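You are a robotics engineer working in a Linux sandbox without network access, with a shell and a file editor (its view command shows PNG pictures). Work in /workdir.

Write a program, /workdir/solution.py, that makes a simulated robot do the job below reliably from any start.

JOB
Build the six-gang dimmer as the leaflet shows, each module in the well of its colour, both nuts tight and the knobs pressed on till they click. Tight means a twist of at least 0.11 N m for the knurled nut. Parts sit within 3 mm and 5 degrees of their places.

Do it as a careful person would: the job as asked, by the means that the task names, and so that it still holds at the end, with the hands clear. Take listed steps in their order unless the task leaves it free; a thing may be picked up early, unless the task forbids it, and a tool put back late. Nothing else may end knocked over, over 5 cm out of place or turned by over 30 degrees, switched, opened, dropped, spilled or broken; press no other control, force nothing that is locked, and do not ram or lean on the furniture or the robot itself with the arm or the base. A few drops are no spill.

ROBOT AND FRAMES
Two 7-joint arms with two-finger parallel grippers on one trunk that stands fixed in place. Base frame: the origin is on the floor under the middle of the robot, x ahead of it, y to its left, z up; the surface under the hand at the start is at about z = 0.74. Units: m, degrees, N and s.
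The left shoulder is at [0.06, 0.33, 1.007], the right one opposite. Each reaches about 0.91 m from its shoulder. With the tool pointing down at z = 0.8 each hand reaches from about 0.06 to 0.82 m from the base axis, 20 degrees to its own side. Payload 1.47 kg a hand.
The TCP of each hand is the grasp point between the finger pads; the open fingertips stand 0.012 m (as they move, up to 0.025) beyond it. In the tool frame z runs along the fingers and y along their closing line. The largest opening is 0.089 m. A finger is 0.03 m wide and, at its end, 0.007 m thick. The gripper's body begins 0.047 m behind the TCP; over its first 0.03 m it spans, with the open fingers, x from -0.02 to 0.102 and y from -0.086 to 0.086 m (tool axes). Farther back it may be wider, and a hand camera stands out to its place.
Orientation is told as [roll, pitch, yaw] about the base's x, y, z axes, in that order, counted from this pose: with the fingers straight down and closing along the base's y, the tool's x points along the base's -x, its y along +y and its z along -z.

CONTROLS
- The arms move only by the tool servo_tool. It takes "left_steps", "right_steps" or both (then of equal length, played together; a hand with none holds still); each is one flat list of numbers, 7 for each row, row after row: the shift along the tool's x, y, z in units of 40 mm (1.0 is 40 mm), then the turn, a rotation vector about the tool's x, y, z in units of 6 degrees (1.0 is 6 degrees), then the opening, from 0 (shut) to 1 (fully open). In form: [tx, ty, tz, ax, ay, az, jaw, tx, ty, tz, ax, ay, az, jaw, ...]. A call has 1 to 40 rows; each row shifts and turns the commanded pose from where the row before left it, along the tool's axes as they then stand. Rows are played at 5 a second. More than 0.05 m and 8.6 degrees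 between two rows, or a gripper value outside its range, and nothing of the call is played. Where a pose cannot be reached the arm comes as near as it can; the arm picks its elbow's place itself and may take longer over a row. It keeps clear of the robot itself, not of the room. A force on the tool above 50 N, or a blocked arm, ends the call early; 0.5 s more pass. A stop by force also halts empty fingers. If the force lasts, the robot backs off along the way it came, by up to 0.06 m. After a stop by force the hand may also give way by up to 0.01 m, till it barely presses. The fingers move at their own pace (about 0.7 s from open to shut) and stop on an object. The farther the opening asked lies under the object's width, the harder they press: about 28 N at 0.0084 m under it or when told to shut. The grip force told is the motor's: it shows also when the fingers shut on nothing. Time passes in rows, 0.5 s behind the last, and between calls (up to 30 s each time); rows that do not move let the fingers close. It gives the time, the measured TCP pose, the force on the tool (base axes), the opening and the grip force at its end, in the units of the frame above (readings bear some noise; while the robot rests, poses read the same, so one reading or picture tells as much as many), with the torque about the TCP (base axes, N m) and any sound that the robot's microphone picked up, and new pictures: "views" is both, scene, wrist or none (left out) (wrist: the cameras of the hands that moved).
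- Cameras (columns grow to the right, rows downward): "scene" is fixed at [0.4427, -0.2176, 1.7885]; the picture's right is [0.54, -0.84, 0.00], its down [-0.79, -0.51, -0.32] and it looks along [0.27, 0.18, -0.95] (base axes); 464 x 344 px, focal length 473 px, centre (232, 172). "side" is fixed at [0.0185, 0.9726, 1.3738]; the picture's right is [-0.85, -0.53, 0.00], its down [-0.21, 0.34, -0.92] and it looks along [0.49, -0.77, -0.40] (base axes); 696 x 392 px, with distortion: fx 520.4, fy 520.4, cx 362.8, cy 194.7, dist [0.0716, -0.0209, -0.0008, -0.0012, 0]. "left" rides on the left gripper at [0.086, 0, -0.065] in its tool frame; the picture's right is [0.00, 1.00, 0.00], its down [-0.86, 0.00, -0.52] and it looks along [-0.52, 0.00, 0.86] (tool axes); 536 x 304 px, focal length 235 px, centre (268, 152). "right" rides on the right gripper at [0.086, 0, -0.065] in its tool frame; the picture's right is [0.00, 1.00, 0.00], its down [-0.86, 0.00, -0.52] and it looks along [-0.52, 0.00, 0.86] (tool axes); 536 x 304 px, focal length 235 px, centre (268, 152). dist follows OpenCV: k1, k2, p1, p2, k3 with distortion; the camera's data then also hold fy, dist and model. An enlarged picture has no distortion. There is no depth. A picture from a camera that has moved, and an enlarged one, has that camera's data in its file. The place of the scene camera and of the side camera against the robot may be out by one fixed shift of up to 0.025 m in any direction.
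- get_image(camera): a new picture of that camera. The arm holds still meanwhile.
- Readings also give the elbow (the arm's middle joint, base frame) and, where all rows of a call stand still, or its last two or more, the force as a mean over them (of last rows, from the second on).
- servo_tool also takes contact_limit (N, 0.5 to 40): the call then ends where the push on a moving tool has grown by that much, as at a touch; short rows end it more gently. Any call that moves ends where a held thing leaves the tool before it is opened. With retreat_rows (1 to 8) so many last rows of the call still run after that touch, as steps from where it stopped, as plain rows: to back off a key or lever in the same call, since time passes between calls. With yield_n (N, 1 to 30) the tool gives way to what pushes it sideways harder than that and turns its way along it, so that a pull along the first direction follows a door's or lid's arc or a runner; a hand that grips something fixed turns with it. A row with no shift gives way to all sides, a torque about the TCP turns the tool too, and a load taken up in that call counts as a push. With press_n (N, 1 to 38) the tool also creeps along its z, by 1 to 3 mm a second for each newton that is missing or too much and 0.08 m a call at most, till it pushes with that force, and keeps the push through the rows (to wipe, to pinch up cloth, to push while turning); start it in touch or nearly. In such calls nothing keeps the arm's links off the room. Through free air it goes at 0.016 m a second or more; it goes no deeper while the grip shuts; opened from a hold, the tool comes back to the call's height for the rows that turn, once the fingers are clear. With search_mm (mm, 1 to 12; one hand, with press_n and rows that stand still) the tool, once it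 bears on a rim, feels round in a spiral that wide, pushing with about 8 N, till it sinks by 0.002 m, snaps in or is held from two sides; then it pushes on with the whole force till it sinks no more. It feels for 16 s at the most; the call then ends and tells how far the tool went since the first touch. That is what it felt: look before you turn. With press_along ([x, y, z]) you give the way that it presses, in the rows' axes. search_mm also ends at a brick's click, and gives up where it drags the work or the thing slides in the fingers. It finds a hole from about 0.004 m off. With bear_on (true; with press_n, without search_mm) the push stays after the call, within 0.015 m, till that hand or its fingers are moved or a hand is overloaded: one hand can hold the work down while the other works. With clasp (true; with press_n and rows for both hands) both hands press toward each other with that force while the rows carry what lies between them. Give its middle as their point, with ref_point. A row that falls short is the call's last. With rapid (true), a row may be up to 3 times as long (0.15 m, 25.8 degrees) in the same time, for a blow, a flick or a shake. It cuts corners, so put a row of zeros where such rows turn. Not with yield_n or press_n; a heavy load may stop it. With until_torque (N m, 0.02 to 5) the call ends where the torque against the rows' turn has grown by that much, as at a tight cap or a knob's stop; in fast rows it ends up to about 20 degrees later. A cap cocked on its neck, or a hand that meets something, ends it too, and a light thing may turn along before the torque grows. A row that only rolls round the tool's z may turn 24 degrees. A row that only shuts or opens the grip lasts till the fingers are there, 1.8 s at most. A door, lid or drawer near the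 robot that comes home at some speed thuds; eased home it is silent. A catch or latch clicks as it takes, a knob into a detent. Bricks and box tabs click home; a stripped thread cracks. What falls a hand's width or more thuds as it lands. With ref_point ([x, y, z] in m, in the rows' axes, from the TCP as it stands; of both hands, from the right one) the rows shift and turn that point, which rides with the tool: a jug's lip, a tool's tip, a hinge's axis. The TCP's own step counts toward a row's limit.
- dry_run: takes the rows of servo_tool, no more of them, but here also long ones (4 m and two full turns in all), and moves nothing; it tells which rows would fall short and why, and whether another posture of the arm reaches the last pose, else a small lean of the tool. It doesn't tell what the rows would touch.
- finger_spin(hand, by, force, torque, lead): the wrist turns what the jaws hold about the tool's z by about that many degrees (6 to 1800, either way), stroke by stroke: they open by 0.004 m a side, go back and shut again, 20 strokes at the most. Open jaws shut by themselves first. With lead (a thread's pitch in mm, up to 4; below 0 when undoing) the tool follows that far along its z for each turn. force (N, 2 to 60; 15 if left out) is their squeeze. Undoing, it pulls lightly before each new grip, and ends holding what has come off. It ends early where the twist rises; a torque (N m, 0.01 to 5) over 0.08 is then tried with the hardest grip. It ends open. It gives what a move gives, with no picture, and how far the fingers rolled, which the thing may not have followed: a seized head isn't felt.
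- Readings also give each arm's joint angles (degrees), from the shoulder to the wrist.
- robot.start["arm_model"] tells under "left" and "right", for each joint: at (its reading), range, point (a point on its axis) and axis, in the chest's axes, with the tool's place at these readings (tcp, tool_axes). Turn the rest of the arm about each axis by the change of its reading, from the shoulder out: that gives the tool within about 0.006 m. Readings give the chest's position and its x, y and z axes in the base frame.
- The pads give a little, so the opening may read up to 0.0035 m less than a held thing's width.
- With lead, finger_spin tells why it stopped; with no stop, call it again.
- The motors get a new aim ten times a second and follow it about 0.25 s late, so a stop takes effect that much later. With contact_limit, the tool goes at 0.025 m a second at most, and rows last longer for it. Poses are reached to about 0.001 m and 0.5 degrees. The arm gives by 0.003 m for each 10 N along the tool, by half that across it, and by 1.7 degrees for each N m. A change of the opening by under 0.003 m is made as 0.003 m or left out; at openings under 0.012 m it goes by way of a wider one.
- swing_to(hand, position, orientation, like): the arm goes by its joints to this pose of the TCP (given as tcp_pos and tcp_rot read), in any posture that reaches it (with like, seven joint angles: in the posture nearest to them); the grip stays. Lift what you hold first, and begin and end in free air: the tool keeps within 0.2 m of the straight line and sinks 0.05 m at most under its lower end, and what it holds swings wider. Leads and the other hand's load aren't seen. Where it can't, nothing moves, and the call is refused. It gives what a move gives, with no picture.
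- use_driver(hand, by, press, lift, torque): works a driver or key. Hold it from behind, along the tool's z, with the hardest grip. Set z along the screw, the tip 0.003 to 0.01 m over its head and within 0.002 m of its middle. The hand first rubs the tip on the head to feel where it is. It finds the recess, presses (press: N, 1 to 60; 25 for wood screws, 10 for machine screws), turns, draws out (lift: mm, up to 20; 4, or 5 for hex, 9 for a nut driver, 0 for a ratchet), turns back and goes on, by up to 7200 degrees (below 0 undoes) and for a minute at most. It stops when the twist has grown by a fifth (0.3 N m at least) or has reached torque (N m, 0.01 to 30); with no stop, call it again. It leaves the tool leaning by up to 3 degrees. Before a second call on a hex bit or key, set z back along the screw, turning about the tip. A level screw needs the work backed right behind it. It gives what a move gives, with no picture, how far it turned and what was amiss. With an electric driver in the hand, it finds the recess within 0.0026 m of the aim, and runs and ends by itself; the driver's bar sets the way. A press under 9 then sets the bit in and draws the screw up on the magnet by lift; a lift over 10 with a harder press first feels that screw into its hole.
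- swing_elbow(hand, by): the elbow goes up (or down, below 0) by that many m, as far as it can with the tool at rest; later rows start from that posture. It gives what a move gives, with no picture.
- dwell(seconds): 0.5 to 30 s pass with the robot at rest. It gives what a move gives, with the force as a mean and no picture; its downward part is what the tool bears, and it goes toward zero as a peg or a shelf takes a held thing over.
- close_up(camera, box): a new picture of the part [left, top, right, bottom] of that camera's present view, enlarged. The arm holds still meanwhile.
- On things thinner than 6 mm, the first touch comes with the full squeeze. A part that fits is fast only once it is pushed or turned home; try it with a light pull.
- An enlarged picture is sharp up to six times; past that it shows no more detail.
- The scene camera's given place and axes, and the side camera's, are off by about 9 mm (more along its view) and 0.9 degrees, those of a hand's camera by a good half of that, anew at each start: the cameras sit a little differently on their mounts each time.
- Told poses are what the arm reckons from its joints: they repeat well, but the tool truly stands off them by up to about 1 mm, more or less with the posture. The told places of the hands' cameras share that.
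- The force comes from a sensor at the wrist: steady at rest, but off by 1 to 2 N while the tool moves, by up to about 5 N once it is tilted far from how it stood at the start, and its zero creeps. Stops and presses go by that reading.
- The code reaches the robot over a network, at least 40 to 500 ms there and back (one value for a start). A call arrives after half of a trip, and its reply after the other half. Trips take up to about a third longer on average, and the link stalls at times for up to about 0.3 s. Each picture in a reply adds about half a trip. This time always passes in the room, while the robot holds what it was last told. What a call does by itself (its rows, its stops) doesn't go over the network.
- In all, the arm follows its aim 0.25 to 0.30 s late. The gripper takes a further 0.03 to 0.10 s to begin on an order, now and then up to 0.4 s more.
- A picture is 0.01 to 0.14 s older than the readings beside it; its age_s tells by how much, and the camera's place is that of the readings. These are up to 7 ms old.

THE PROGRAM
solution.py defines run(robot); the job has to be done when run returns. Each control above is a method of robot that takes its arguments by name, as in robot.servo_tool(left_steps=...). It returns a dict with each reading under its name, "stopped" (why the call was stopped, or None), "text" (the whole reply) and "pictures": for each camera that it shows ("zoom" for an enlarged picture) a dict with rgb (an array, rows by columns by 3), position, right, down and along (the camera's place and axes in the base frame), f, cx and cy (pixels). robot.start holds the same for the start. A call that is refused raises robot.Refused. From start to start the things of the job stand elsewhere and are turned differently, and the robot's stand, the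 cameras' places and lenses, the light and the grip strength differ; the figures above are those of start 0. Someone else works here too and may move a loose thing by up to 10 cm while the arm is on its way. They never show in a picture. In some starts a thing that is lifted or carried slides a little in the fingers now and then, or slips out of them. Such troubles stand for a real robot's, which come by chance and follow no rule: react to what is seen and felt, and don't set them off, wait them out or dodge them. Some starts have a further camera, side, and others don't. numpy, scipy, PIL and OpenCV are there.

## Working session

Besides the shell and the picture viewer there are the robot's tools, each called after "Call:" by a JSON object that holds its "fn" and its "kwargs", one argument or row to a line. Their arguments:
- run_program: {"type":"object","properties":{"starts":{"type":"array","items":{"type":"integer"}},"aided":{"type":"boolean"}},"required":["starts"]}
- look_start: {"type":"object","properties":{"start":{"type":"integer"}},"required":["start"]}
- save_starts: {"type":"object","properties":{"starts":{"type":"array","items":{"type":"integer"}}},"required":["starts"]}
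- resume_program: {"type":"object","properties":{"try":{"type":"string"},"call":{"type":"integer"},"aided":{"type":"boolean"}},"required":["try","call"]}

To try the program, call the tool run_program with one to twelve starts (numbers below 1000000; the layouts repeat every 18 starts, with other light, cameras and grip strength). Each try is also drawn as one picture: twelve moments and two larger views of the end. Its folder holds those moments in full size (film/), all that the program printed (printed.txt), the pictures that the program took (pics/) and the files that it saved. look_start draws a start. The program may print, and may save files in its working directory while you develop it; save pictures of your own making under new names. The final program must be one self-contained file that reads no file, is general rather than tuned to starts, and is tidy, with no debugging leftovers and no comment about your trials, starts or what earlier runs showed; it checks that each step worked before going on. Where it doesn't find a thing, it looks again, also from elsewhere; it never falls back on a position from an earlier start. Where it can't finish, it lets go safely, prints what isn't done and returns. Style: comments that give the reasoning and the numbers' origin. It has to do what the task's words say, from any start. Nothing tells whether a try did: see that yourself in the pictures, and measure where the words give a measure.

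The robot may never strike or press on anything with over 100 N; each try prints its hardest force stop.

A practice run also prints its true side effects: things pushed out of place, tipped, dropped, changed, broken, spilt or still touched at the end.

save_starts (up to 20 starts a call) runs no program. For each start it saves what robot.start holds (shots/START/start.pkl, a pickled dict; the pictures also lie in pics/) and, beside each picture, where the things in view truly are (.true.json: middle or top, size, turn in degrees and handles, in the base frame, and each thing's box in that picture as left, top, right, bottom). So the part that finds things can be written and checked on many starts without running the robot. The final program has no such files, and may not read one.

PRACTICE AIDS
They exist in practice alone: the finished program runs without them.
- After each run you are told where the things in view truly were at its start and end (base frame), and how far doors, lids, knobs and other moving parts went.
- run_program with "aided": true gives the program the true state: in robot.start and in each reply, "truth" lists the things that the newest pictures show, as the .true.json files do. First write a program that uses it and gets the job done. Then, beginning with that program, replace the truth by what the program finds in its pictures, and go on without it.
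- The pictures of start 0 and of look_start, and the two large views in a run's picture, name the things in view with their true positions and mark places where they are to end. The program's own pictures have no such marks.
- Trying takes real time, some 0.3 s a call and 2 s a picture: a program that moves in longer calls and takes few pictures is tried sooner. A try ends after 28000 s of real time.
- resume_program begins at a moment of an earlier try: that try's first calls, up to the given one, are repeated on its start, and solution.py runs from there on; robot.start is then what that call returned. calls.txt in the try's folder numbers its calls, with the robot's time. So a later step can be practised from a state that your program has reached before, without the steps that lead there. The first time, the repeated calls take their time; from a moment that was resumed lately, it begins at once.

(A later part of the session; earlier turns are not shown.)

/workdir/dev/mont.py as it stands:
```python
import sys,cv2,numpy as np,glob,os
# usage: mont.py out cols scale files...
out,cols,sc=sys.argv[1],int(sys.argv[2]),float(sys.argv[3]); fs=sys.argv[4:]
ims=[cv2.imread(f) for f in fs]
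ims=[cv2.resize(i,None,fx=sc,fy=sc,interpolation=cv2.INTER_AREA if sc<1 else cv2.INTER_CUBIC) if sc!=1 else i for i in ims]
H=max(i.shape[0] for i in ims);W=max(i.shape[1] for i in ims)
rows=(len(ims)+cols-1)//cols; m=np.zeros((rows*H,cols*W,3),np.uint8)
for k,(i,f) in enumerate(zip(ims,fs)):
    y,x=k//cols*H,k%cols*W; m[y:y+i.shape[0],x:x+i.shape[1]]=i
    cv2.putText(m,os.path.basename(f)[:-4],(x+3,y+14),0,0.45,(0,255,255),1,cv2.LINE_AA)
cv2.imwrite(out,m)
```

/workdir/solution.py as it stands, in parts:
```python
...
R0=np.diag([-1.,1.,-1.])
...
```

Call:
{"fn": "resume_program", "kwargs": {
  "try": "014_start0",
  "call": 59,
  "aided": true
}}

```text
start 0: the program ran to its end; ended at 414 s after 25 calls; force stops 0; side effects: none; picture: runs/018_start0/film.png
truly, at the start (base frame, m): dimmer module middle [0.696, -0.157, 0.762], turned -91.0 degrees; dimmer module middle [0.746, -0.217, 0.762], turned 164.0 degrees; dimmer module middle [0.762, -0.135, 0.762], turned -15.0 degrees; dimmer module middle [0.652, -0.234, 0.762], turned 109.0 degrees; dimmer module middle [0.711, -0.409, 0.762], turned -151.0 degrees; dimmer module middle [0.499, 0.111, 0.762], turned 8.0 degrees; faceplate middle [0.71, 0.166, 0.775], turned -115.0 degrees; knurled nut middle [0.582, -0.107, 0.747], turned -75.0 degrees; knurled nut middle [0.457, 0.05, 0.747], turned 106.0 degrees; dimmer knob middle [0.591, -0.269, 0.748], turned -36.0 degrees; dimmer knob middle [0.793, 0.038, 0.748], turned -28.0 degrees; dimmer knob middle [0.5, -0.156, 0.748], turned 20.0 degrees; dimmer knob middle [0.721, 0.291, 0.748], turned -48.0 degrees; dimmer knob middle [0.815, 0.353, 0.748], turned 112.0 degrees; dimmer knob middle [0.551, 0.213, 0.748], turned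 53.0 degrees; plate rest middle [0.71, 0.166, 0.758], turned -115.0 degrees
truly, at the end (base frame, m): dimmer module middle [0.64, -0.015, 0.766], turned -90.0 degrees; dimmer module middle [0.746, -0.217, 0.762], turned 164.0 degrees; dimmer module middle [0.762, -0.135, 0.762], turned -15.0 degrees; dimmer module middle [0.58, -0.015, 0.766], turned 90.0 degrees; dimmer module middle [0.711, -0.409, 0.762], turned -151.0 degrees; dimmer module middle [0.499, 0.111, 0.762], turned 8.0 degrees; faceplate middle [0.61, 0.02, 0.773], turned 90.0 degrees; knurled nut middle [0.61, -0.041, 0.783], turned 67.0 degrees; knurled nut middle [0.457, 0.05, 0.747], turned 106.0 degrees; dimmer knob middle [0.591, -0.269, 0.748], turned -36.0 degrees; dimmer knob middle [0.793, 0.038, 0.748], turned -28.0 degrees; dimmer knob middle [0.5, -0.156, 0.748], turned 20.0 degrees; dimmer knob middle [0.721, 0.291, 0.748], turned -48.0 degrees; dimmer knob middle [0.815, 0.353, 0.748], turned 112.0 degrees; dimmer knob middle [0.551, 0.213, 0.748], turned 53.0 degrees; plate rest middle [0.71, 0.166, 0.758], turned -115.0 degrees
226.7 r mv [ 0.61   -0.041   0.8036] | [0.6112, -0.0412, 0.8034] [-0.2, 0.2, 28.4] F [0.1, -0.1, 0.0] T [0.02, 0.0, 0.0] w 0.0264 0.1  
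0.03 251.8 [0.6099, -0.0408, 0.8035] 125.0 3 the twist at the wrist rose to the torque asked for None [104.0]
0.05 263.2 [0.6098, -0.0407, 0.8034] 2.0 2 the twist at the wrist rose to the torque asked for None [98.0]
0.07 275.1 [0.6099, -0.0408, 0.8034] 1.0 2 the twist at the wrist rose to the torque asked for None [96.0]
0.09 286.7 [0.6098, -0.0407, 0.8034] 1.0 2 the twist at the wrist rose to the torque asked for None [92.0]
0.11 298.6 [0.6098, -0.0407, 0.8034] 1.0 2 the twist at the wrist rose to the torque asked for None [87.0]
0.13 309.7 [0.6097, -0.0405, 0.8034] 1.0 2 the twist at the wrist rose to the torque asked for None [83.0]
0.15 320.8 [0.6097, -0.0405, 0.8034] 1.0 2 the twist at the wrist rose to the torque asked for None [77.0]
0.17 336.0 [0.6101, -0.0403, 0.8034] 43.0 2 the twist at the wrist rose to the torque asked for None [74.0]
0.2 353.6 [0.6096, -0.04, 0.8031] 10.0 2 the twist at the wrist rose to the torque asked for None [74.0]
0.24 378.5 [0.6096, -0.0402, 0.8032] 120.0 3 None None [69.0]
0.3 396.4 [0.6095, -0.041, 0.8034] 120.0 2 None None [68.0]
0.3 413.8 [0.6095, -0.0411, 0.8031] 120.0 2 None None [67.0]
```

```bash
cd /workdir; for r in 012 013 014 015 016 017 018; do stat -c '%y %n' runs/${r}_start0/solution.py runs/${r}_start0/film.png | cut -c12-19,36-; done
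```

```text
18:56:25 runs/012_start0/solution.py
00:00:00 runs/012_start0/film.png
18:59:33 runs/013_start0/solution.py
00:00:00 runs/013_start0/film.png
19:04:27 runs/014_start0/solution.py
00:00:00 runs/014_start0/film.png
19:11:32 runs/015_start0/solution.py
00:00:00 runs/015_start0/film.png
19:18:46 runs/016_start0/solution.py
00:00:00 runs/016_start0/film.png
19:26:26 runs/017_start0/solution.py
00:00:00 runs/017_start0/film.png
19:33:43 runs/018_start0/solution.py
00:00:00 runs/018_start0/film.png
```

```bash
cd /workdir; python dev/mont.py /tmp/m.png 4 0.9 $(for i in 1 2 3 4 5 6 7 8 10 13 15 17; do echo shots/$i/pics/000_scene.png; done) ; ls shots/1 shots/1/pics
```

```text
shots/1:
pics
start.pkl

shots/1/pics:
000_left.json
000_left.png
000_left.true.json
000_right.json
000_right.png
000_right.true.json
000_scene.json
000_scene.png
000_scene.true.json
000_side.json
000_side.png
000_side.true.json
```

View /tmp/m.png

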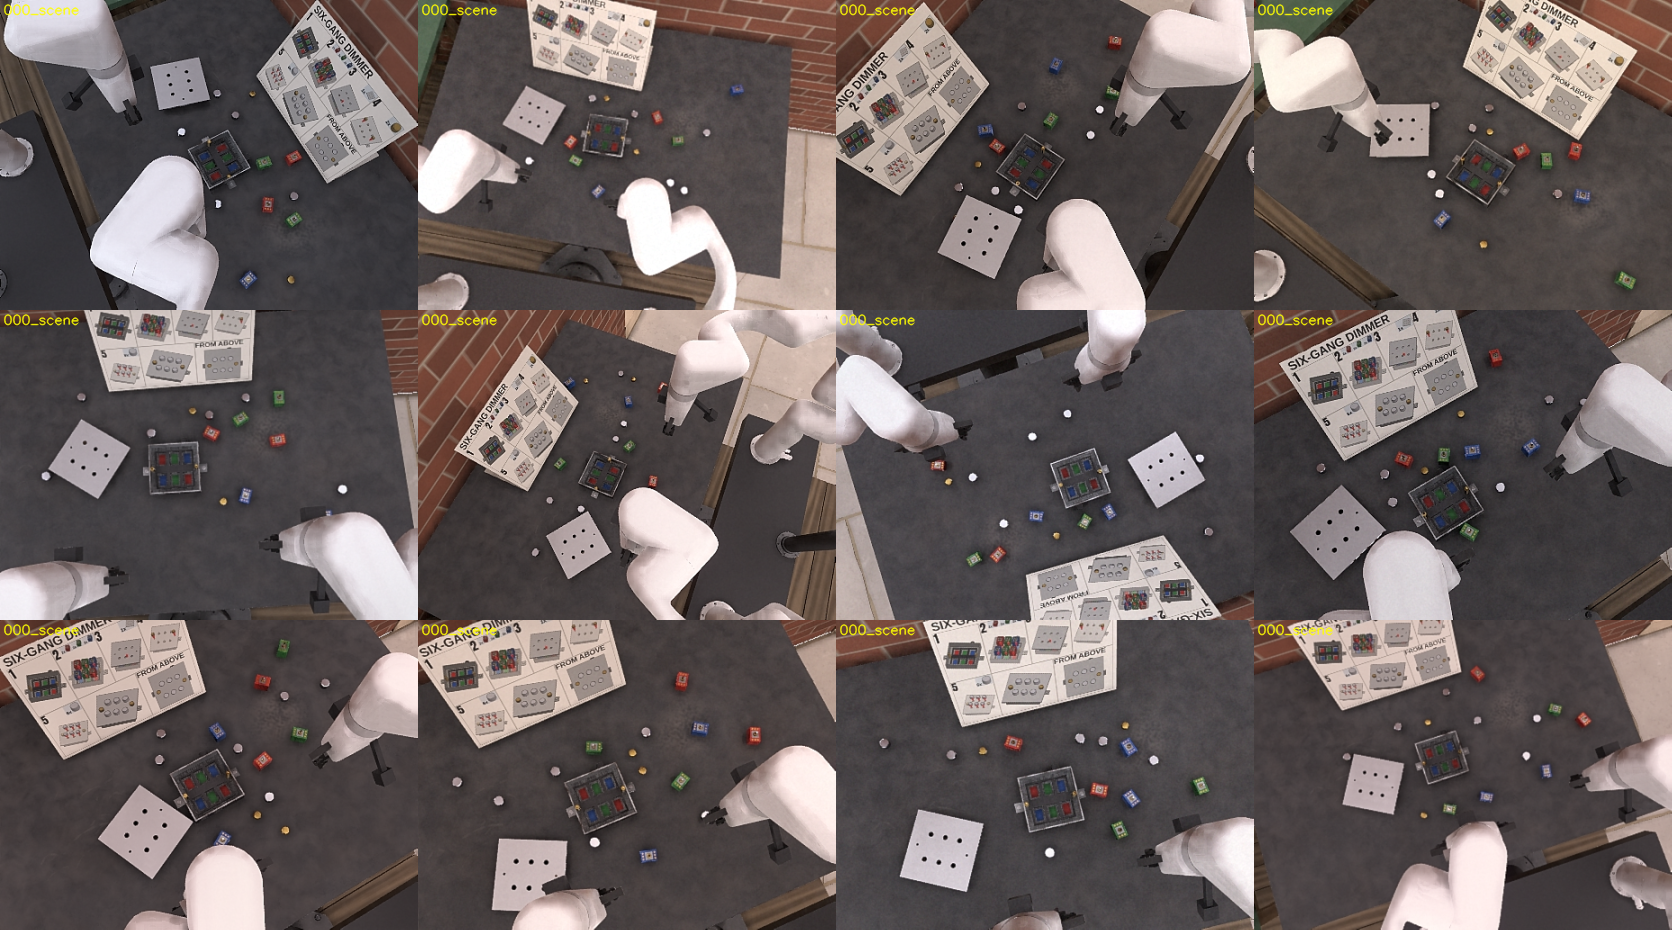

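```bash
cd /workdir; python dev/mont.py /tmp/m.png 3 1 runs/005_start0/{m0,m2,n0,n2,k0,b7}.png runs/009_start0/{a1,a3,c0}.png
```

```text
(no output)
```

View /tmp/m.png

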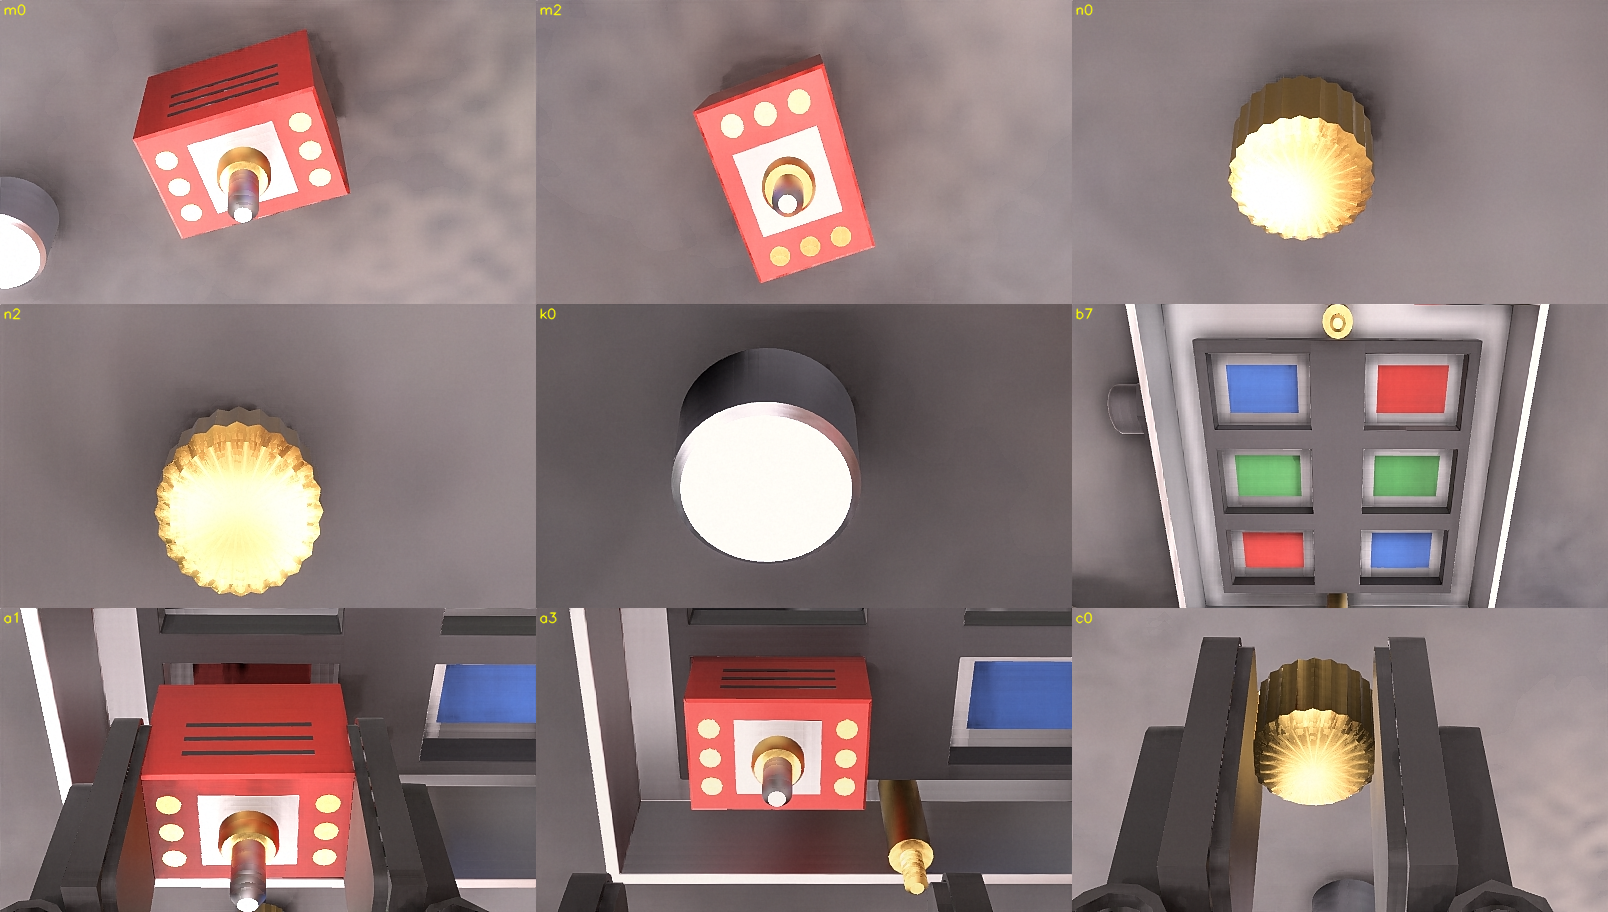

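```bash
mkdir -p /workdir/src; cd /workdir; cat > dev/c1.py <<'E'
import numpy as np, cv2, pickle, math, json
from scipy.spatial.transform import Rotation
UP=np.array([0,0,1.]); W=0.0888
def heading(a): return np.array([math.cos(math.radians(a)),math.sin(math.radians(a)),0.])
def axes(a,t=0):
    s,c=math.sin(math.radians(t)),math.cos(math.radians(t)); x=heading(a)*c+UP*s; z=heading(a)*s-UP*c
    return np.stack([x,np.cross(z,x),z],1)
FLIP=np.diag([-1.,1.,-1.])
def wrap(a): return (a+180)%360-180
class Arm:
    def __init__(s,c,name):
        s.c=c; s.name=name; s.side=1 if name=='left' else -1; s.sh=np.array([0.06,0.33*s.side,1.007]); s.jaw=0.0888
    def az(s,p): return math.degrees(math.atan2(p[1]-s.sh[1],p[0]-s.sh[0]))
    def meas(s): return np.array(s.c.last[s.name+'_tcp_pos']),Rotation.from_euler('xyz',s.c.last[s.name+'_tcp_rot'],degrees=True).as_matrix()@FLIP
    def swing(s,p,a,t):
        az=s.az(p); like=[-s.side*az,0,0,95,0,80-t,s.side*wrap(a-az)]
        s.c.upd(s.c.r.swing_to(hand=s.name,position=[float(v) for v in p],orientation=[float(v) for v in Rotation.from_matrix(axes(a,t)@FLIP).as_euler('xyz',degrees=True)],like=[float(v) for v in like]))
        s.p=np.array(p,float); s.a=a; s.t=t; s.R=axes(a,t); s.log('swing')
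    def move(s,p,a=None,t=None,jaw=None):
        p=np.array(p,float); a=s.a if a is None else s.az(p)+wrap(a-s.az(p)); t=s.t if t is None else t
        if jaw is not None: s.jaw=jaw
        for k in range(2):
            n=max(1,math.ceil(max(np.linalg.norm(p-s.p)/0.045,math.hypot(a-s.a,t-s.t)/8)))
            rows=[]; p0,R0=s.p,s.R
            for u in np.arange(1,n+1)/n:
                p1=s.p+u*(p-s.p); R1=axes(s.a+u*(a-s.a),s.t+u*(t-s.t))
                rows.append([*(R0.T@(p1-p0)/0.04),*(Rotation.from_matrix(R0.T@R1).as_rotvec(degrees=True)/6),s.jaw/W]); p0,R0=p1,R1
            for i in range(0,n,40): r=s.c.upd(s.c.r.servo_tool(**{s.name+'_steps':[float(v) for row in rows[i:i+40] for v in row]}))
            s.p,s.R,s.a,s.t=p,axes(a,t),a,t; s.log('move'); m,Rm=s.meas()
            if np.linalg.norm(m-p)<0.002 and Rotation.from_matrix(Rm.T@s.R).magnitude()<0.02: return True
            s.p,s.R=m,Rm; s.c.out.append('MISS '+str(r['stopped'])+' '+r['text'][-200:])
        return False
    def log(s,tag):
        r=s.c.last; s.c.out.append('%.1f %s %s %s a%.0f t%.0f err %s q %s'%(r['time_s'],s.name[0],tag,np.round(s.p,3),s.a,s.t,np.round((s.meas()[0]-s.p)*1000,1),[round(v) for v in r[s.name+'_joint angles']]))
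    def pic(s,tag,P=None,rad=None):
        if P is None: r=s.c.r.get_image(camera=s.name); pic=r['pictures'][s.name]
        else:
            p,R=s.meas(); d=R.T@(np.array(P)-p)-[0.086,0,-0.065]; z=d@[-0.5162,0,0.8565]
            u=268+235*d[1]/z; v=152+235*(d@[-0.8565,0,-0.5162])/z; hh=min(152,max(rad*235/z,152/6)); hw=hh*536/304
            u=min(max(u,hw),536-hw); v=min(max(v,hh),304-hh)
            r=s.c.r.close_up(camera=s.name,box=[int(round(x)) for x in (u-hw,v-hh,u+hw,v+hh)]); pic=r['pictures']['zoom']
        d={k:v for k,v in pic.items() if k!='rgb'}; d.update(png=cv2.imencode('.png',pic['rgb'][...,::-1])[1],tag=tag,hand=s.name,tcp=s.meas(),a=s.a,t=s.t,P=P,truth=r.get('truth')); s.c.pics.append(d)
    def look_from(s,P,a,t,dist):
        R=axes(a,t); return np.array(P)-R@(np.array([0.086,0,-0.065])+dist*np.array([-0.5162,0,0.8565]))
class Cell:
    def __init__(s,r): s.r=r; s.last=r.start; s.pics=[]; s.out=[]
    def upd(s,r):
        if 'time_s' in r: s.last=r
        return r
def run(robot):
    c=Cell(robot); L,R=Arm(c,'left'),Arm(c,'right')
    try: job(c,L,R)
    finally:
        pickle.dump(dict(pics=c.pics,truth=robot.start.get('truth'),model=robot.start['arm_model']),open('data.pkl','wb')); open('log.txt','w').write('\n'.join(c.out))
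        print(sum('MISS' in l for l in c.out),'misses')
def job(c,L,R):
    for A in(L,R): A.swing([0.48,0.42*A.side,1.0],0,31); A.jaw=0.02
    truth={}
    for A in(L,R):
        for x,y in[(0.48,0.40),(0.72,0.40),(0.72,0.12),(0.48,0.12)]:
            A.move([x,y*A.side,1.0]); A.pic('survey')
            for t in c.pics[-1]['truth']: truth[tuple(t['centre'])]=t
        B=np.array([0.61,0.02,0.745]); az=A.az(B); A.jaw=0.06
        for rel,t,d in[(0,31,0.30),(0,31,0.2),(-90,0,0.21),(-90,0,0.30),(0,0,0.21),(90,0,0.30),(90,0,0.21)]:
            A.move(A.look_from(B,az+rel,t,d),az+rel,t); A.pic('box',B,0.085)
        seen={}
        for t in truth.values():
            P=np.array(t['centre']); n=t['name']
            if P[1]*A.side<0.02 or 'rest' in n or P[0]>0.76 or np.linalg.norm((P-A.sh)[:2])>0.69 or seen.get(n,0)>=2: continue
            seen[n]=seen.get(n,0)+1; a=A.az(P)+(40 if seen[n]==1 else -60)
            if 'plate' in n: A.move(A.look_from(P,a,31,0.25),a,31); A.pic(n,P,0.12)
            else: A.move([P[0],P[1],0.87],a,0); A.pic(n,P,0.04)
        A.move([0.45,0.42*A.side,1.0],0,0)
E
cp dev/c1.py solution.py
```

```text
(no output)
```

Call:
{"fn": "run_program", "kwargs": {
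  "starts": [1,2,6],
  "aided": true
}}

```text
start 1: the program ran to its end; ended at 100 s after 68 calls; force stops 0; side effects: none; picture: runs/019_start1/film.png
truly, at the start (base frame, m): dimmer module middle [0.518, -0.312, 0.762], turned 103.0 degrees; dimmer module middle [0.725, -0.051, 0.762], turned 79.0 degrees; dimmer module middle [0.669, -0.164, 0.762], turned 145.0 degrees; dimmer module middle [0.812, -0.079, 0.762], turned -91.0 degrees; dimmer module middle [0.711, -0.235, 0.762], turned 97.0 degrees; dimmer module middle [0.478, 0.079, 0.762], turned -177.0 degrees; faceplate middle [0.621, 0.306, 0.775], turned -105.0 degrees; knurled nut middle [0.819, 0.173, 0.747], turned 39.0 degrees; knurled nut middle [0.621, -0.367, 0.747], turned -163.0 degrees; dimmer knob middle [0.543, -0.094, 0.748], turned 176.0 degrees; dimmer knob middle [0.451, -0.228, 0.748], turned -4.0 degrees; dimmer knob middle [0.752, -0.178, 0.748], turned -98.0 degrees; dimmer knob middle [0.73, 0.13, 0.748], turned 92.0 degrees; dimmer knob middle [0.553, 0.159, 0.748], turned -101.0 degrees; dimmer knob middle [0.717, 0.228, 0.748], turned 75.0 degrees; plate rest middle [0.621, 0.306, 0.758], turned -105.0 degrees
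truly, at the end (base frame, m): dimmer module middle [0.518, -0.312, 0.762], turned 103.0 degrees; dimmer module middle [0.725, -0.051, 0.762], turned 79.0 degrees; dimmer module middle [0.669, -0.164, 0.762], turned 145.0 degrees; dimmer module middle [0.812, -0.079, 0.762], turned -91.0 degrees; dimmer module middle [0.711, -0.235, 0.762], turned 97.0 degrees; dimmer module middle [0.478, 0.079, 0.762], turned -177.0 degrees; faceplate middle [0.621, 0.306, 0.775], turned -105.0 degrees; knurled nut middle [0.819, 0.173, 0.747], turned 39.0 degrees; knurled nut middle [0.621, -0.367, 0.747], turned -163.0 degrees; dimmer knob middle [0.543, -0.094, 0.748], turned 176.0 degrees; dimmer knob middle [0.451, -0.228, 0.748], turned -4.0 degrees; dimmer knob middle [0.752, -0.178, 0.748], turned -98.0 degrees; dimmer knob middle [0.73, 0.13, 0.748], turned 92.0 degrees; dimmer knob middle [0.553, 0.159, 0.748], turned -101.0 degrees; dimmer knob middle [0.717, 0.228, 0.748], turned 75.0 degrees; plate rest middle [0.621, 0.306, 0.758], turned -105.0 degrees
3 misses

start 2: the program ran to its end; ended at 113 s after 68 calls; force stops 0; side effects: none; picture: runs/019_start2/film.png
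truly, at the start (base frame, m): dimmer module middle [0.463, -0.088, 0.762], turned -123.0 degrees; dimmer module middle [0.684, -0.334, 0.762], turned -167.0 degrees; dimmer module middle [0.758, -0.25, 0.762], turned -60.0 degrees; dimmer module middle [0.618, 0.038, 0.762], turned 62.0 degrees; dimmer module middle [0.554, 0.007, 0.762], turned -20.0 degrees; dimmer module middle [0.912, -0.525, 0.762], turned -158.0 degrees; faceplate middle [0.692, 0.184, 0.775], turned -108.0 degrees; knurled nut middle [0.624, -0.196, 0.747], turned 76.0 degrees; knurled nut middle [0.805, -0.055, 0.747], turned 78.0 degrees; dimmer knob middle [0.733, -0.434, 0.748], turned -132.0 degrees; dimmer knob middle [0.532, -0.329, 0.748], turned -11.0 degrees; dimmer knob middle [0.513, -0.379, 0.748], turned -46.0 degrees; dimmer knob middle [0.76, -0.167, 0.748], turned 0.0 degrees; dimmer knob middle [0.796, -0.004, 0.748], turned -149.0 degrees; dimmer knob middle [0.529, 0.172, 0.748], turned 12.0 degrees; plate rest middle [0.692, 0.184, 0.758], turned -108.0 degrees
truly, at the end (base frame, m): dimmer module middle [0.463, -0.088, 0.762], turned -123.0 degrees; dimmer module middle [0.684, -0.334, 0.762], turned -167.0 degrees; dimmer module middle [0.758, -0.25, 0.762], turned -60.0 degrees; dimmer module middle [0.618, 0.038, 0.762], turned 62.0 degrees; dimmer module middle [0.554, 0.007, 0.762], turned -20.0 degrees; dimmer module middle [0.912, -0.525, 0.762], turned -158.0 degrees; faceplate middle [0.692, 0.184, 0.775], turned -108.0 degrees; knurled nut middle [0.624, -0.196, 0.747], turned 76.0 degrees; knurled nut middle [0.805, -0.055, 0.747], turned 78.0 degrees; dimmer knob middle [0.733, -0.434, 0.748], turned -132.0 degrees; dimmer knob middle [0.532, -0.329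, 0.748], turned -11.0 degrees; dimmer knob middle [0.513, -0.379, 0.748], turned -46.0 degrees; dimmer knob middle [0.76, -0.167, 0.748], turned 0.0 degrees; dimmer knob middle [0.796, -0.004, 0.748], turned -149.0 degrees; dimmer knob middle [0.529, 0.172, 0.748], turned 12.0 degrees; plate rest middle [0.692, 0.184, 0.758], turned -108.0 degrees
5 misses

start 6: the program ran to its end; ended at 92 s after 65 calls; force stops 0; side effects: none; picture: runs/019_start6/film.png
truly, at the start (base frame, m): dimmer module middle [0.91, -0.296, 0.762], turned 158.0 degrees; dimmer module middle [0.778, 0.046, 0.762], turned 163.0 degrees; dimmer module middle [0.535, -0.427, 0.762], turned -5.0 degrees; dimmer module middle [0.426, -0.026, 0.762], turned 11.0 degrees; dimmer module middle [0.562, -0.125, 0.762], turned -22.0 degrees; dimmer module middle [0.644, -0.31, 0.762], turned 33.0 degrees; faceplate middle [0.582, 0.284, 0.775], turned -126.0 degrees; knurled nut middle [0.855, -0.338, 0.747], turned -20.0 degrees; knurled nut middle [0.669, -0.426, 0.747], turned -145.0 degrees; dimmer knob middle [0.625, -0.136, 0.748], turned 21.0 degrees; dimmer knob middle [0.623, -0.211, 0.748], turned -120.0 degrees; dimmer knob middle [0.729, -0.431, 0.748], turned 175.0 degrees; dimmer knob middle [0.751, 0.186, 0.748], turned -13.0 degrees; dimmer knob middle [0.711, 0.367, 0.748], turned 42.0 degrees; dimmer knob middle [0.632, 0.17, 0.748], turned -12.0 degrees; plate rest middle [0.582, 0.284, 0.758], turned -126.0 degrees
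truly, at the end (base frame, m): dimmer module middle [0.91, -0.296, 0.762], turned 158.0 degrees; dimmer module middle [0.778, 0.046, 0.762], turned 163.0 degrees; dimmer module middle [0.535, -0.427, 0.762], turned -5.0 degrees; dimmer module middle [0.426, -0.026, 0.762], turned 11.0 degrees; dimmer module middle [0.562, -0.125, 0.762], turned -22.0 degrees; dimmer module middle [0.644, -0.31, 0.762], turned 33.0 degrees; faceplate middle [0.582, 0.284, 0.775], turned -126.0 degrees; knurled nut middle [0.855, -0.338, 0.747], turned -20.0 degrees; knurled nut middle [0.669, -0.426, 0.747], turned -145.0 degrees; dimmer knob middle [0.625, -0.136, 0.748], turned 21.0 degrees; dimmer knob middle [0.623, -0.211, 0.748], turned -120.0 degrees; dimmer knob middle [0.729, -0.431, 0.748], turned 175.0 degrees; dimmer knob middle [0.751, 0.186, 0.748], turned -13.0 degrees; dimmer knob middle [0.711, 0.367, 0.748], turned 42.0 degrees; dimmer knob middle [0.632, 0.17, 0.748], turned -12.0 degrees; plate rest middle [0.582, 0.284, 0.758], turned -126.0 degrees
1 misses
```

```bash
cd /workdir; ls runs; cat runs/*_start2/log.txt | cut -c1-150
```

```text
002_start0
003_start0
004_start0
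005_start0
007_start0
008_start0
009_start0
010_start0
011_start0
012_start0
013_start0
014_start0
015_start0
016_start0
017_start0
018_start0
019_start1
019_start2
019_start6
3.0 l swing [0.48 0.42 1.  ] a0 t31 err [-0.1  0.3 -0.3] q [-58, -36, 40, 146, 51, 42, -51]
6.5 r swing [ 0.48 -0.42  1.  ] a0 t31 err [-0.7  0.2 -0.5] q [-58, -36, 40, 146, 51, 42, -51]
7.6 l move [0.48 0.4  1.  ] a0 t31 err [ 0.  -0.4  0. ] q [-56, -38, 41, 147, 51, 42, -48]
11.7 l move [0.72 0.4  1.  ] a0 t31 err [-0.2  0.5 -0.4] q [-52, 26, 52, 101, -29, 34, 12]
14.9 l move [0.72 0.12 1.  ] a0 t31 err [-1.1  0.2  0.3] q [-15, 30, 44, 90, -46, 45, 47]
18.3 l move [0.48 0.12 1.  ] a0 t31 err [-0.2 -0.3 -0.3] q [-14, -25, 44, 141, 3, 30, 28]
21.4 l move [0.575 0.04  0.945] a-29 t31 err [-0.1 -0.1 -0.1] q [-18, 12, 47, 123, -24, 19, 17]
23.6 l move [0.575 0.04  0.845] a-29 t31 err [-0.4 -0.2  0.3] q [-1, 23, 26, 123, -51, 7, 41]
27.5 l move [0.599 0.    0.86 ] a-119 t0 err [ 0.1  0.4 -0.7] q [-6, 53, 57, 80, -45, 72, -65]
29.6 l move [ 0.576 -0.04   0.937] a-119 t0 err [-0.6  0.1 -0.2] q [1, 48, 59, 72, -40, 81, -64]
33.5 l move [0.63  0.009 0.86 ] a-29 t0 err [-0.4 -0.2 -0.2] q [3, 50, 42, 72, -33, 70, 16]
37.5 l move [0.644 0.08  0.937] a61 t0 err [-0.4 -0.3  0.4] q [4, 37, 28, 74, -18, 73, 93]
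39.6 l move [0.621 0.04  0.86 ] a61 t0 err [ 0.  -0.2  0. ] q [8, 40, 27, 82, -19, 62, 99]
42.7 l move [0.618 0.038 0.87 ] a12 t0 err [-0.6 -0.4 -0.2] q [2, 42, 36, 82, -26, 65, 55]
45.3 l move [0.656 0.166 0.925] a27 t31 err [-1.4 -0.1 -0.5] q [0, 20, 23, 107, -48, 42, 80]
47.7 l move [0.529 0.172 0.87 ] a21 t0 err [-0.6 -0.3 -0.6] q [-17, 14, 37, 120, -11, 50, 48]
51.4 l move [0.45 0.42 1.  ] a0 t0 err [-0.8 -0.7 -0.6] q [-32, -15, 18, 126, 5, 68, -17]
53.2 r move [ 0.48 -0.4   1.  ] a0 t31 err [ 0.2 -0.4 -0.4] q [-56, -38, 41, 147, 51, 42, -48]
57.0 r move [ 0.72 -0.4   1.  ] a0 t31 err [-0.4 -2.   0. ] q [-53, 26, 52, 101, -29, 34, 12]
MISS None ow: [0.1878, -0.429, 1.2572]
right joints allow a turn about the tool's z of: [180.0, -200.0]
chest position: [-0.0001, -0.0002, 1.0068]
chest axes: [[1.0, 0.0, 0.0], [0.0, 1.0, 0.0], [0.0, 0.0, 1.0]]
58.9 r move [ 0.72 -0.4   1.  ] a0 t31 err [0.  2.1 0.2] q [-52, 26, 52, 101, -29, 34, 12]
MISS None lbow: [0.188, -0.427, 1.257]
right joints allow a turn about the tool's z of: [180.0, -200.0]
chest position: [-0.0001, -0.0002, 1.0068]
chest axes: [[1.0, 0.0, 0.0], [0.0, 1.0, 0.0], [0.0, 0.0, 1.0]]
62.7 r move [ 0.72 -0.12  1.  ] a0 t31 err [ 0.5 -1.5  1.4] q [-16, 31, 45, 90, -46, 45, 46]
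MISS None bow: [0.2441, -0.3429, 1.24]
right joints allow a turn about the tool's z of: [140.0, -230.0]
chest position: [-0.0001, -0.0002, 1.0068]
chest axes: [[1.0, 0.0, 0.0], [0.0, 1.0, 0.0], [0.0, 0.0, 1.0]]
64.7 r move [ 0.72 -0.12  1.  ] a0 t31 err [-0.5  1.6 -0.2] q [-15, 31, 45, 90, -46, 45, 47]
67.5 r move [ 0.48 -0.12  1.  ] a0 t31 err [-1.   1.6 -0.3] q [-14, -25, 44, 141, 3, 30, 29]
70.2 r move [ 0.576 -0.001  0.945] a32 t31 err [-0.1  1.9 -1.5] q [-16, 18, 49, 117, -33, 22, 24]
MISS None .192, -0.3249, 1.274]
right joints allow a turn about the tool's z of: [170.0, -220.0]
chest position: [-0.0001, -0.0002, 1.0068]
chest axes: [[1.0, 0.0001, 0.0], [-0.0001, 1.0, 0.0], [0.0, 0.0, 1.0]]
71.3 r move [ 0.576 -0.001  0.945] a32 t31 err [-0.2  0.3  1.1] q [-16, 18, 50, 118, -33, 21, 24]
73.5 r move [ 0.576 -0.001  0.845] a32 t31 err [0.1 0.2 0.9] q [-1, 28, 30, 118, -56, 10, 43]
77.5 r move [0.622 0.001 0.86 ] a-58 t0 err [ 0.3 -0.2  1. ] q [14, 44, 24, 74, -18, 66, 98]
79.6 r move [ 0.647 -0.038  0.937] a-58 t0 err [ 0.  -0.1 -0. ] q [12, 42, 24, 65, -16, 76, 92]
83.5 r move [0.629 0.032 0.86 ] a32 t0 err [ 0.  -0.7  1. ] q [12, 53, 37, 63, -30, 72, 14]
87.5 r move [0.573 0.078 0.937] a122 t0 err [ 0.8 -0.4  0.8] q [10, 51, 53, 63, -39, 82, -66]
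89.6 r move [0.598 0.039 0.86 ] a122 t0 err [0.4 0.1 1.6] q [3, 54, 52, 72, -42, 73, -68]
92.5 r move [ 0.463 -0.088  0.87 ] a71 t0 err [ 0.1 -0.7 -0.6] q [-32, 16, 65, 125, -20, 49, -26]
97.4 r move [ 0.684 -0.334  0.87 ] a-60 t0 err [-0.5 -0.7  1. ] q [-18, 37, 24, 84, -16, 62, 69]
101.9 r move [ 0.624 -0.196  0.87 ] a53 t0 err [ 0.  -1.4  0.3] q [-26, 36, 48, 97, -30, 61, -21]
104.8 r move [ 0.733 -0.434  0.87 ] a31 t0 err [-1.3 -0.9  2.2] q [-28, 54, 36, 60, -29, 74, -27]
MISS None -0.425, 1.146]
right joints allow a turn about the tool's z of: [220.0, -150.0]
chest position: [-0.0002, -0.0002, 1.0068]
chest axes: [[1.0, -0.0001, 0.0001], [0.0001, 1.0, 0.0], [-0.0001, 0.0, 1.0]]
105.9 r move [ 0.733 -0.434  0.87 ] a31 t0 err [ 0.5  0.1 -0.6] q [-28, 54, 35, 60, -29, 74, -27]
109.8 r move [ 0.532 -0.329  0.87 ] a-60 t0 err [-0.2 -1.  -1.5] q [-32, 9, 33, 125, -7, 48, 65]
113.0 r move [ 0.45 -0.42  1.  ] a-0 t0 err [-0.4 -0.5 -1. ] q [-39, -16, 24, 127, 7, 68, -19]
```

```bash
cd /workdir; cat > dev/dl.py <<'E'
import pickle,cv2,numpy as np,glob,sys
def load(d):
    D=pickle.load(open(d+'/data.pkl','rb'))
    for p in D['pics']: p['rgb']=cv2.imdecode(p['png'],1)[...,::-1].copy()
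    return D
def sheet(ims,cols,out='/tmp/m.png',sc=1):
    ims=[cv2.resize(i,None,fx=sc,fy=sc,interpolation=cv2.INTER_AREA) if sc!=1 else i for i in ims]
    ims=[np.dstack([i]*3) if i.ndim==2 else i for i in ims]
    H=max(i.shape[0] for i in ims);W=max(i.shape[1] for i in ims); m=np.zeros(((len(ims)+cols-1)//cols*H,cols*W,3),np.uint8)
    for k,i in enumerate(ims): m[k//cols*H:k//cols*H+i.shape[0],k%cols*W:k%cols*W+i.shape[1]]=i
    cv2.imwrite(out,m[...,::-1])
E
cd dev; python -c "
from dl import *
D=load('../runs/019_start6'); s=[p['rgb'] for p in D['pics'] if p['tag']=='survey']; D=load('../runs/019_start2'); s.append([p['rgb'] for p in D['pics'] if p['tag']=='survey'][6]); sheet(s,3)"
```

```text
(no output)
```

View /tmp/m.png

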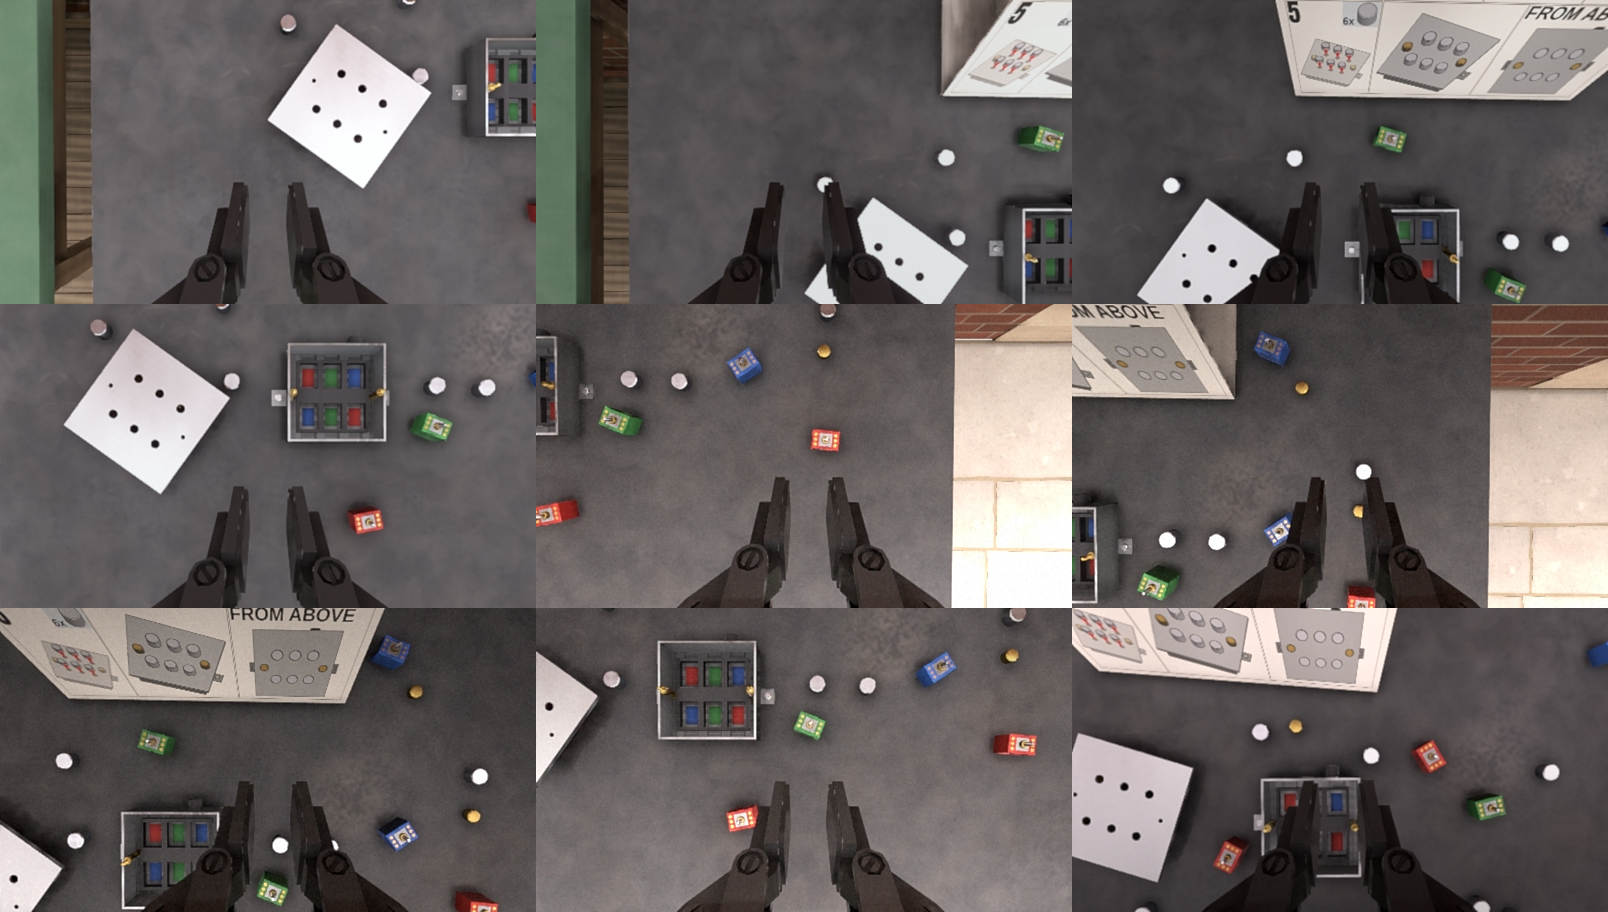

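```bash
cd /workdir/dev; python - <<'E'
from dl import *
np.set_printoptions(precision=1,suppress=True,linewidth=200)
for s in (1,2,6):
    D=load(f'../runs/019_start{s}'); o=[]
    for p in D['pics']:
        t,R=p['tcp']; o.append((R.T@(np.array(p['position'])-t)-[0.086,0,-0.065])*1000)
    o=np.array(o); print(s,o.mean(0),o.std(0),abs(o-o.mean(0)).max(0),{k:p[k] for k in p if k not in('png','rgb','tcp','truth','P','tag','a','t')})
m=D['model']; 
for h in ('left','right'): print([ (j['range']) for j in (m[h]['joints'] if 'joints' in m[h] else m[h])])
E
grep -h "^[0-9]" ../runs/019_start1/log.txt | sed 's/.*err//' | cut -d']' -f1 | tr '\n' ';'
```

```text
1 [0.1 0.1 0.4] [0.5 0.5 0.5] [1.8 1.8 1.4] {'position': array([ 0.5, -0.3,  0.9]), 'right': array([-0.7, -0.7, -0. ]), 'down': array([-0.6,  0.6,  0.5]), 'along': array([-0.4,  0.4, -0.9]), 'f': 778.5, 'cx': 264.7, 'cy': 236.4, 'age_s': 0.033, 'hand': 'right'}
2 [ 0.  -0.1  0.4] [0.5 0.5 0.5] [1.3 1.2 1.9] {'position': array([ 0.6, -0.4,  0.9]), 'right': array([-0.9, -0.5, -0. ]), 'down': array([-0.4,  0.7,  0.5]), 'along': array([-0.3,  0.4, -0.9]), 'f': 773.8, 'cx': 269.6, 'cy': 234.2, 'age_s': 0.046, 'hand': 'right'}
6 [-0.1 -0.1  0.4] [0.5 0.6 0.5] [1.8 1.9 1.1] {'position': array([ 0.7, -0.3,  0.9]), 'right': array([-0.7, -0.7, -0. ]), 'down': array([-0.6,  0.6,  0.5]), 'along': array([-0.3,  0.4, -0.9]), 'f': 783.4, 'cx': 266.3, 'cy': 243.6, 'age_s': 0.056, 'hand': 'right'}
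 [ 0.2  0.4 -0.1; [-0.3  0.  -0.7; [-0.1  0.1  0.2; [-0.6  0.5 -0.4; [ 0.5  1.3 -0.3; [0.2 0.4 0.1; [-0.4 -0.1  0.9; [0.4 0.5 0. ; [1.  1.  0.2; [ 0.5 -0.  -0.7; [ 0.3 -0.5 -0.3; [-0.   0.   0.1; [ 0.6 -0.3  0. ; [ 0.   0.5 -1. ; [-0.5 -1.5 -0.4; [ 0.1 -0.1 -1. ; [ 0.1 -0.6 -0.8; [-0.1 -0.4 -0.9; [-0.2 -0.1 -0.1; [ 0.  -0.5  0.1; [ 0.2 -2.8  0.3; [-0.4  3.1  0.1; [ 0.1 -1.6 -0.5; [ 0.  -0.8 -1.3; [-0.2 -0.1 -0.7; [ 0.2 -1.  -1.1; [ 0.1 -0.8 -1. ; [ 1.1 -1.4 -0.9; [ 0.1 -1.2 -0. ; [ 0.3 -2.1 -0.9; [ 0.   0.8 -0.1; [ 0.8 -0.4 -0.8; [ 0.7  0.2 -0.5; [ 1.   0.6 -1.4; [ 0.9 -0.6 -0.7; [ 0.9 -0.3  0. ; [ 0.8 -0.6 -0.3;Traceback (most recent call last):
  File "<stdin>", line 9, in <module>
TypeError: string indices must be integers, not 'str'
```

```bash
cd /workdir/dev; python - <<'E'
from dl import *
np.set_printoptions(precision=1,suppress=True,linewidth=200)
for s in (1,2,6):
    D=load(f'../runs/019_start{s}')
    for p in D['pics']:
        if p['tag']!='survey': continue
        t,R=p['tcp']; c=np.round(t,2); tp=np.array(p['position'])-R@[0.086,0,-0.0646]
        print(s,p['hand'][0],(t-c)*1000,(tp-c)*1000,end=' | ')
    print()
print(D['model']['left']); print(repr(p['position'].tolist()),p['right'].tolist())
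E
```

```text
1 l [-0.1  0.1  0.2] [ 0.  -0.2  0.5] | 1 l [-0.6  0.5 -0.4] [-0.8  0.3  0.1] | 1 l [ 0.5  1.3 -0.3] [0.2 0.8 0.2] | 1 l [0.2 0.4 0.1] [ 0.2 -0.1  0.7] | 1 r [-0.2 -0.1 -0.1] [-0.1 -0.2 -0.5] | 1 r [ 0.  -0.5  0.1] [-0.3 -0.8 -0.2] | 1 r [-0.4  3.1  0.1] [-0.6  2.6  0. ] | 1 r [ 0.1 -1.6 -0.5] [ 0.2 -1.8 -0.7] | 
2 l [ 0.  -0.4  0. ] [-0.7  0.1  0.1] | 2 l [-0.2  0.5 -0.4] [-0.1  0.3  0.2] | 2 l [-1.1  0.2  0.3] [-0.6  0.8  0.1] | 2 l [-0.2 -0.3 -0.3] [-0.2 -0.2  0. ] | 2 r [ 0.2 -0.4 -0.4] [-0.1 -0.3 -0.3] | 2 r [0.  2.1 0.2] [-0.5  1.9 -0.1] | 2 r [-0.5  1.6 -0.2] [-0.8  1.2 -0.6] | 2 r [-1.   1.6 -0.3] [-0.9  1.3 -0.8] | 
6 l [ 0.2  0.4 -0.1] [-0.2  0.4  0.4] | 6 l [-0.2  0.7  0.6] [-0.4  0.7  1. ] | 6 l [ 0.4  0.9 -0.3] [0.  0.8 0.3] | 6 l [ 0.7 -0.7 -0.1] [ 0.5 -0.6  0.3] | 6 r [0.  0.2 0.1] [-0.6  0.2 -0.5] | 6 r [0.5 0.  0.6] [-0.3  0.8 -0.1] | 6 r [ 0.3 -1.1 -1.3] [-0.1 -1.1 -1.7] | 6 r [-0.3  0.3 -0.1] [-0.9  0.3 -0.4] | 
{'at': [37.44, -20.17, -14.5, 116.04, -4.98, 83.6, -155.63], 'range': [[-175.0, 175.0], [-116.0, 118.0], [-175.0, 175.0], [-3.0, 181.0], [-175.0, 175.0], [-95.0, 178.0], [-175.0, 175.0]], 'point': [[0.06, 0.33, 0.0], [0.06, 0.33, 0.0], [-0.0202, 0.3914, 0.275], [0.0257, 0.3728, 0.2926], [0.3464, 0.235, 0.3308], [0.3464, 0.235, 0.3308], [0.4156, 0.2037, 0.2338]], 'axis': [[0.0, 0.0, -1.0], [0.6079, 0.794, 0.0], [0.2737, -0.2096, -0.9387], [0.4019, 0.9116, -0.0863], [-0.9053, 0.4098, 0.1122], [0.4124, 0.911, -0.0001], [0.0007, -0.0002, 1.0]], 'slides': [False, False, False, False, False, False, False], 'tcp': [0.4154, 0.2038, 0.084], 'tool_axes': [[-1.0, -0.0004, 0.0007], [-0.0004, 1.0, 0.0002], [-0.0007, 0.0002, -1.0]]}
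[0.6792, -0.2746, 0.9359] [-0.7418, -0.6706, -0.0071]
```

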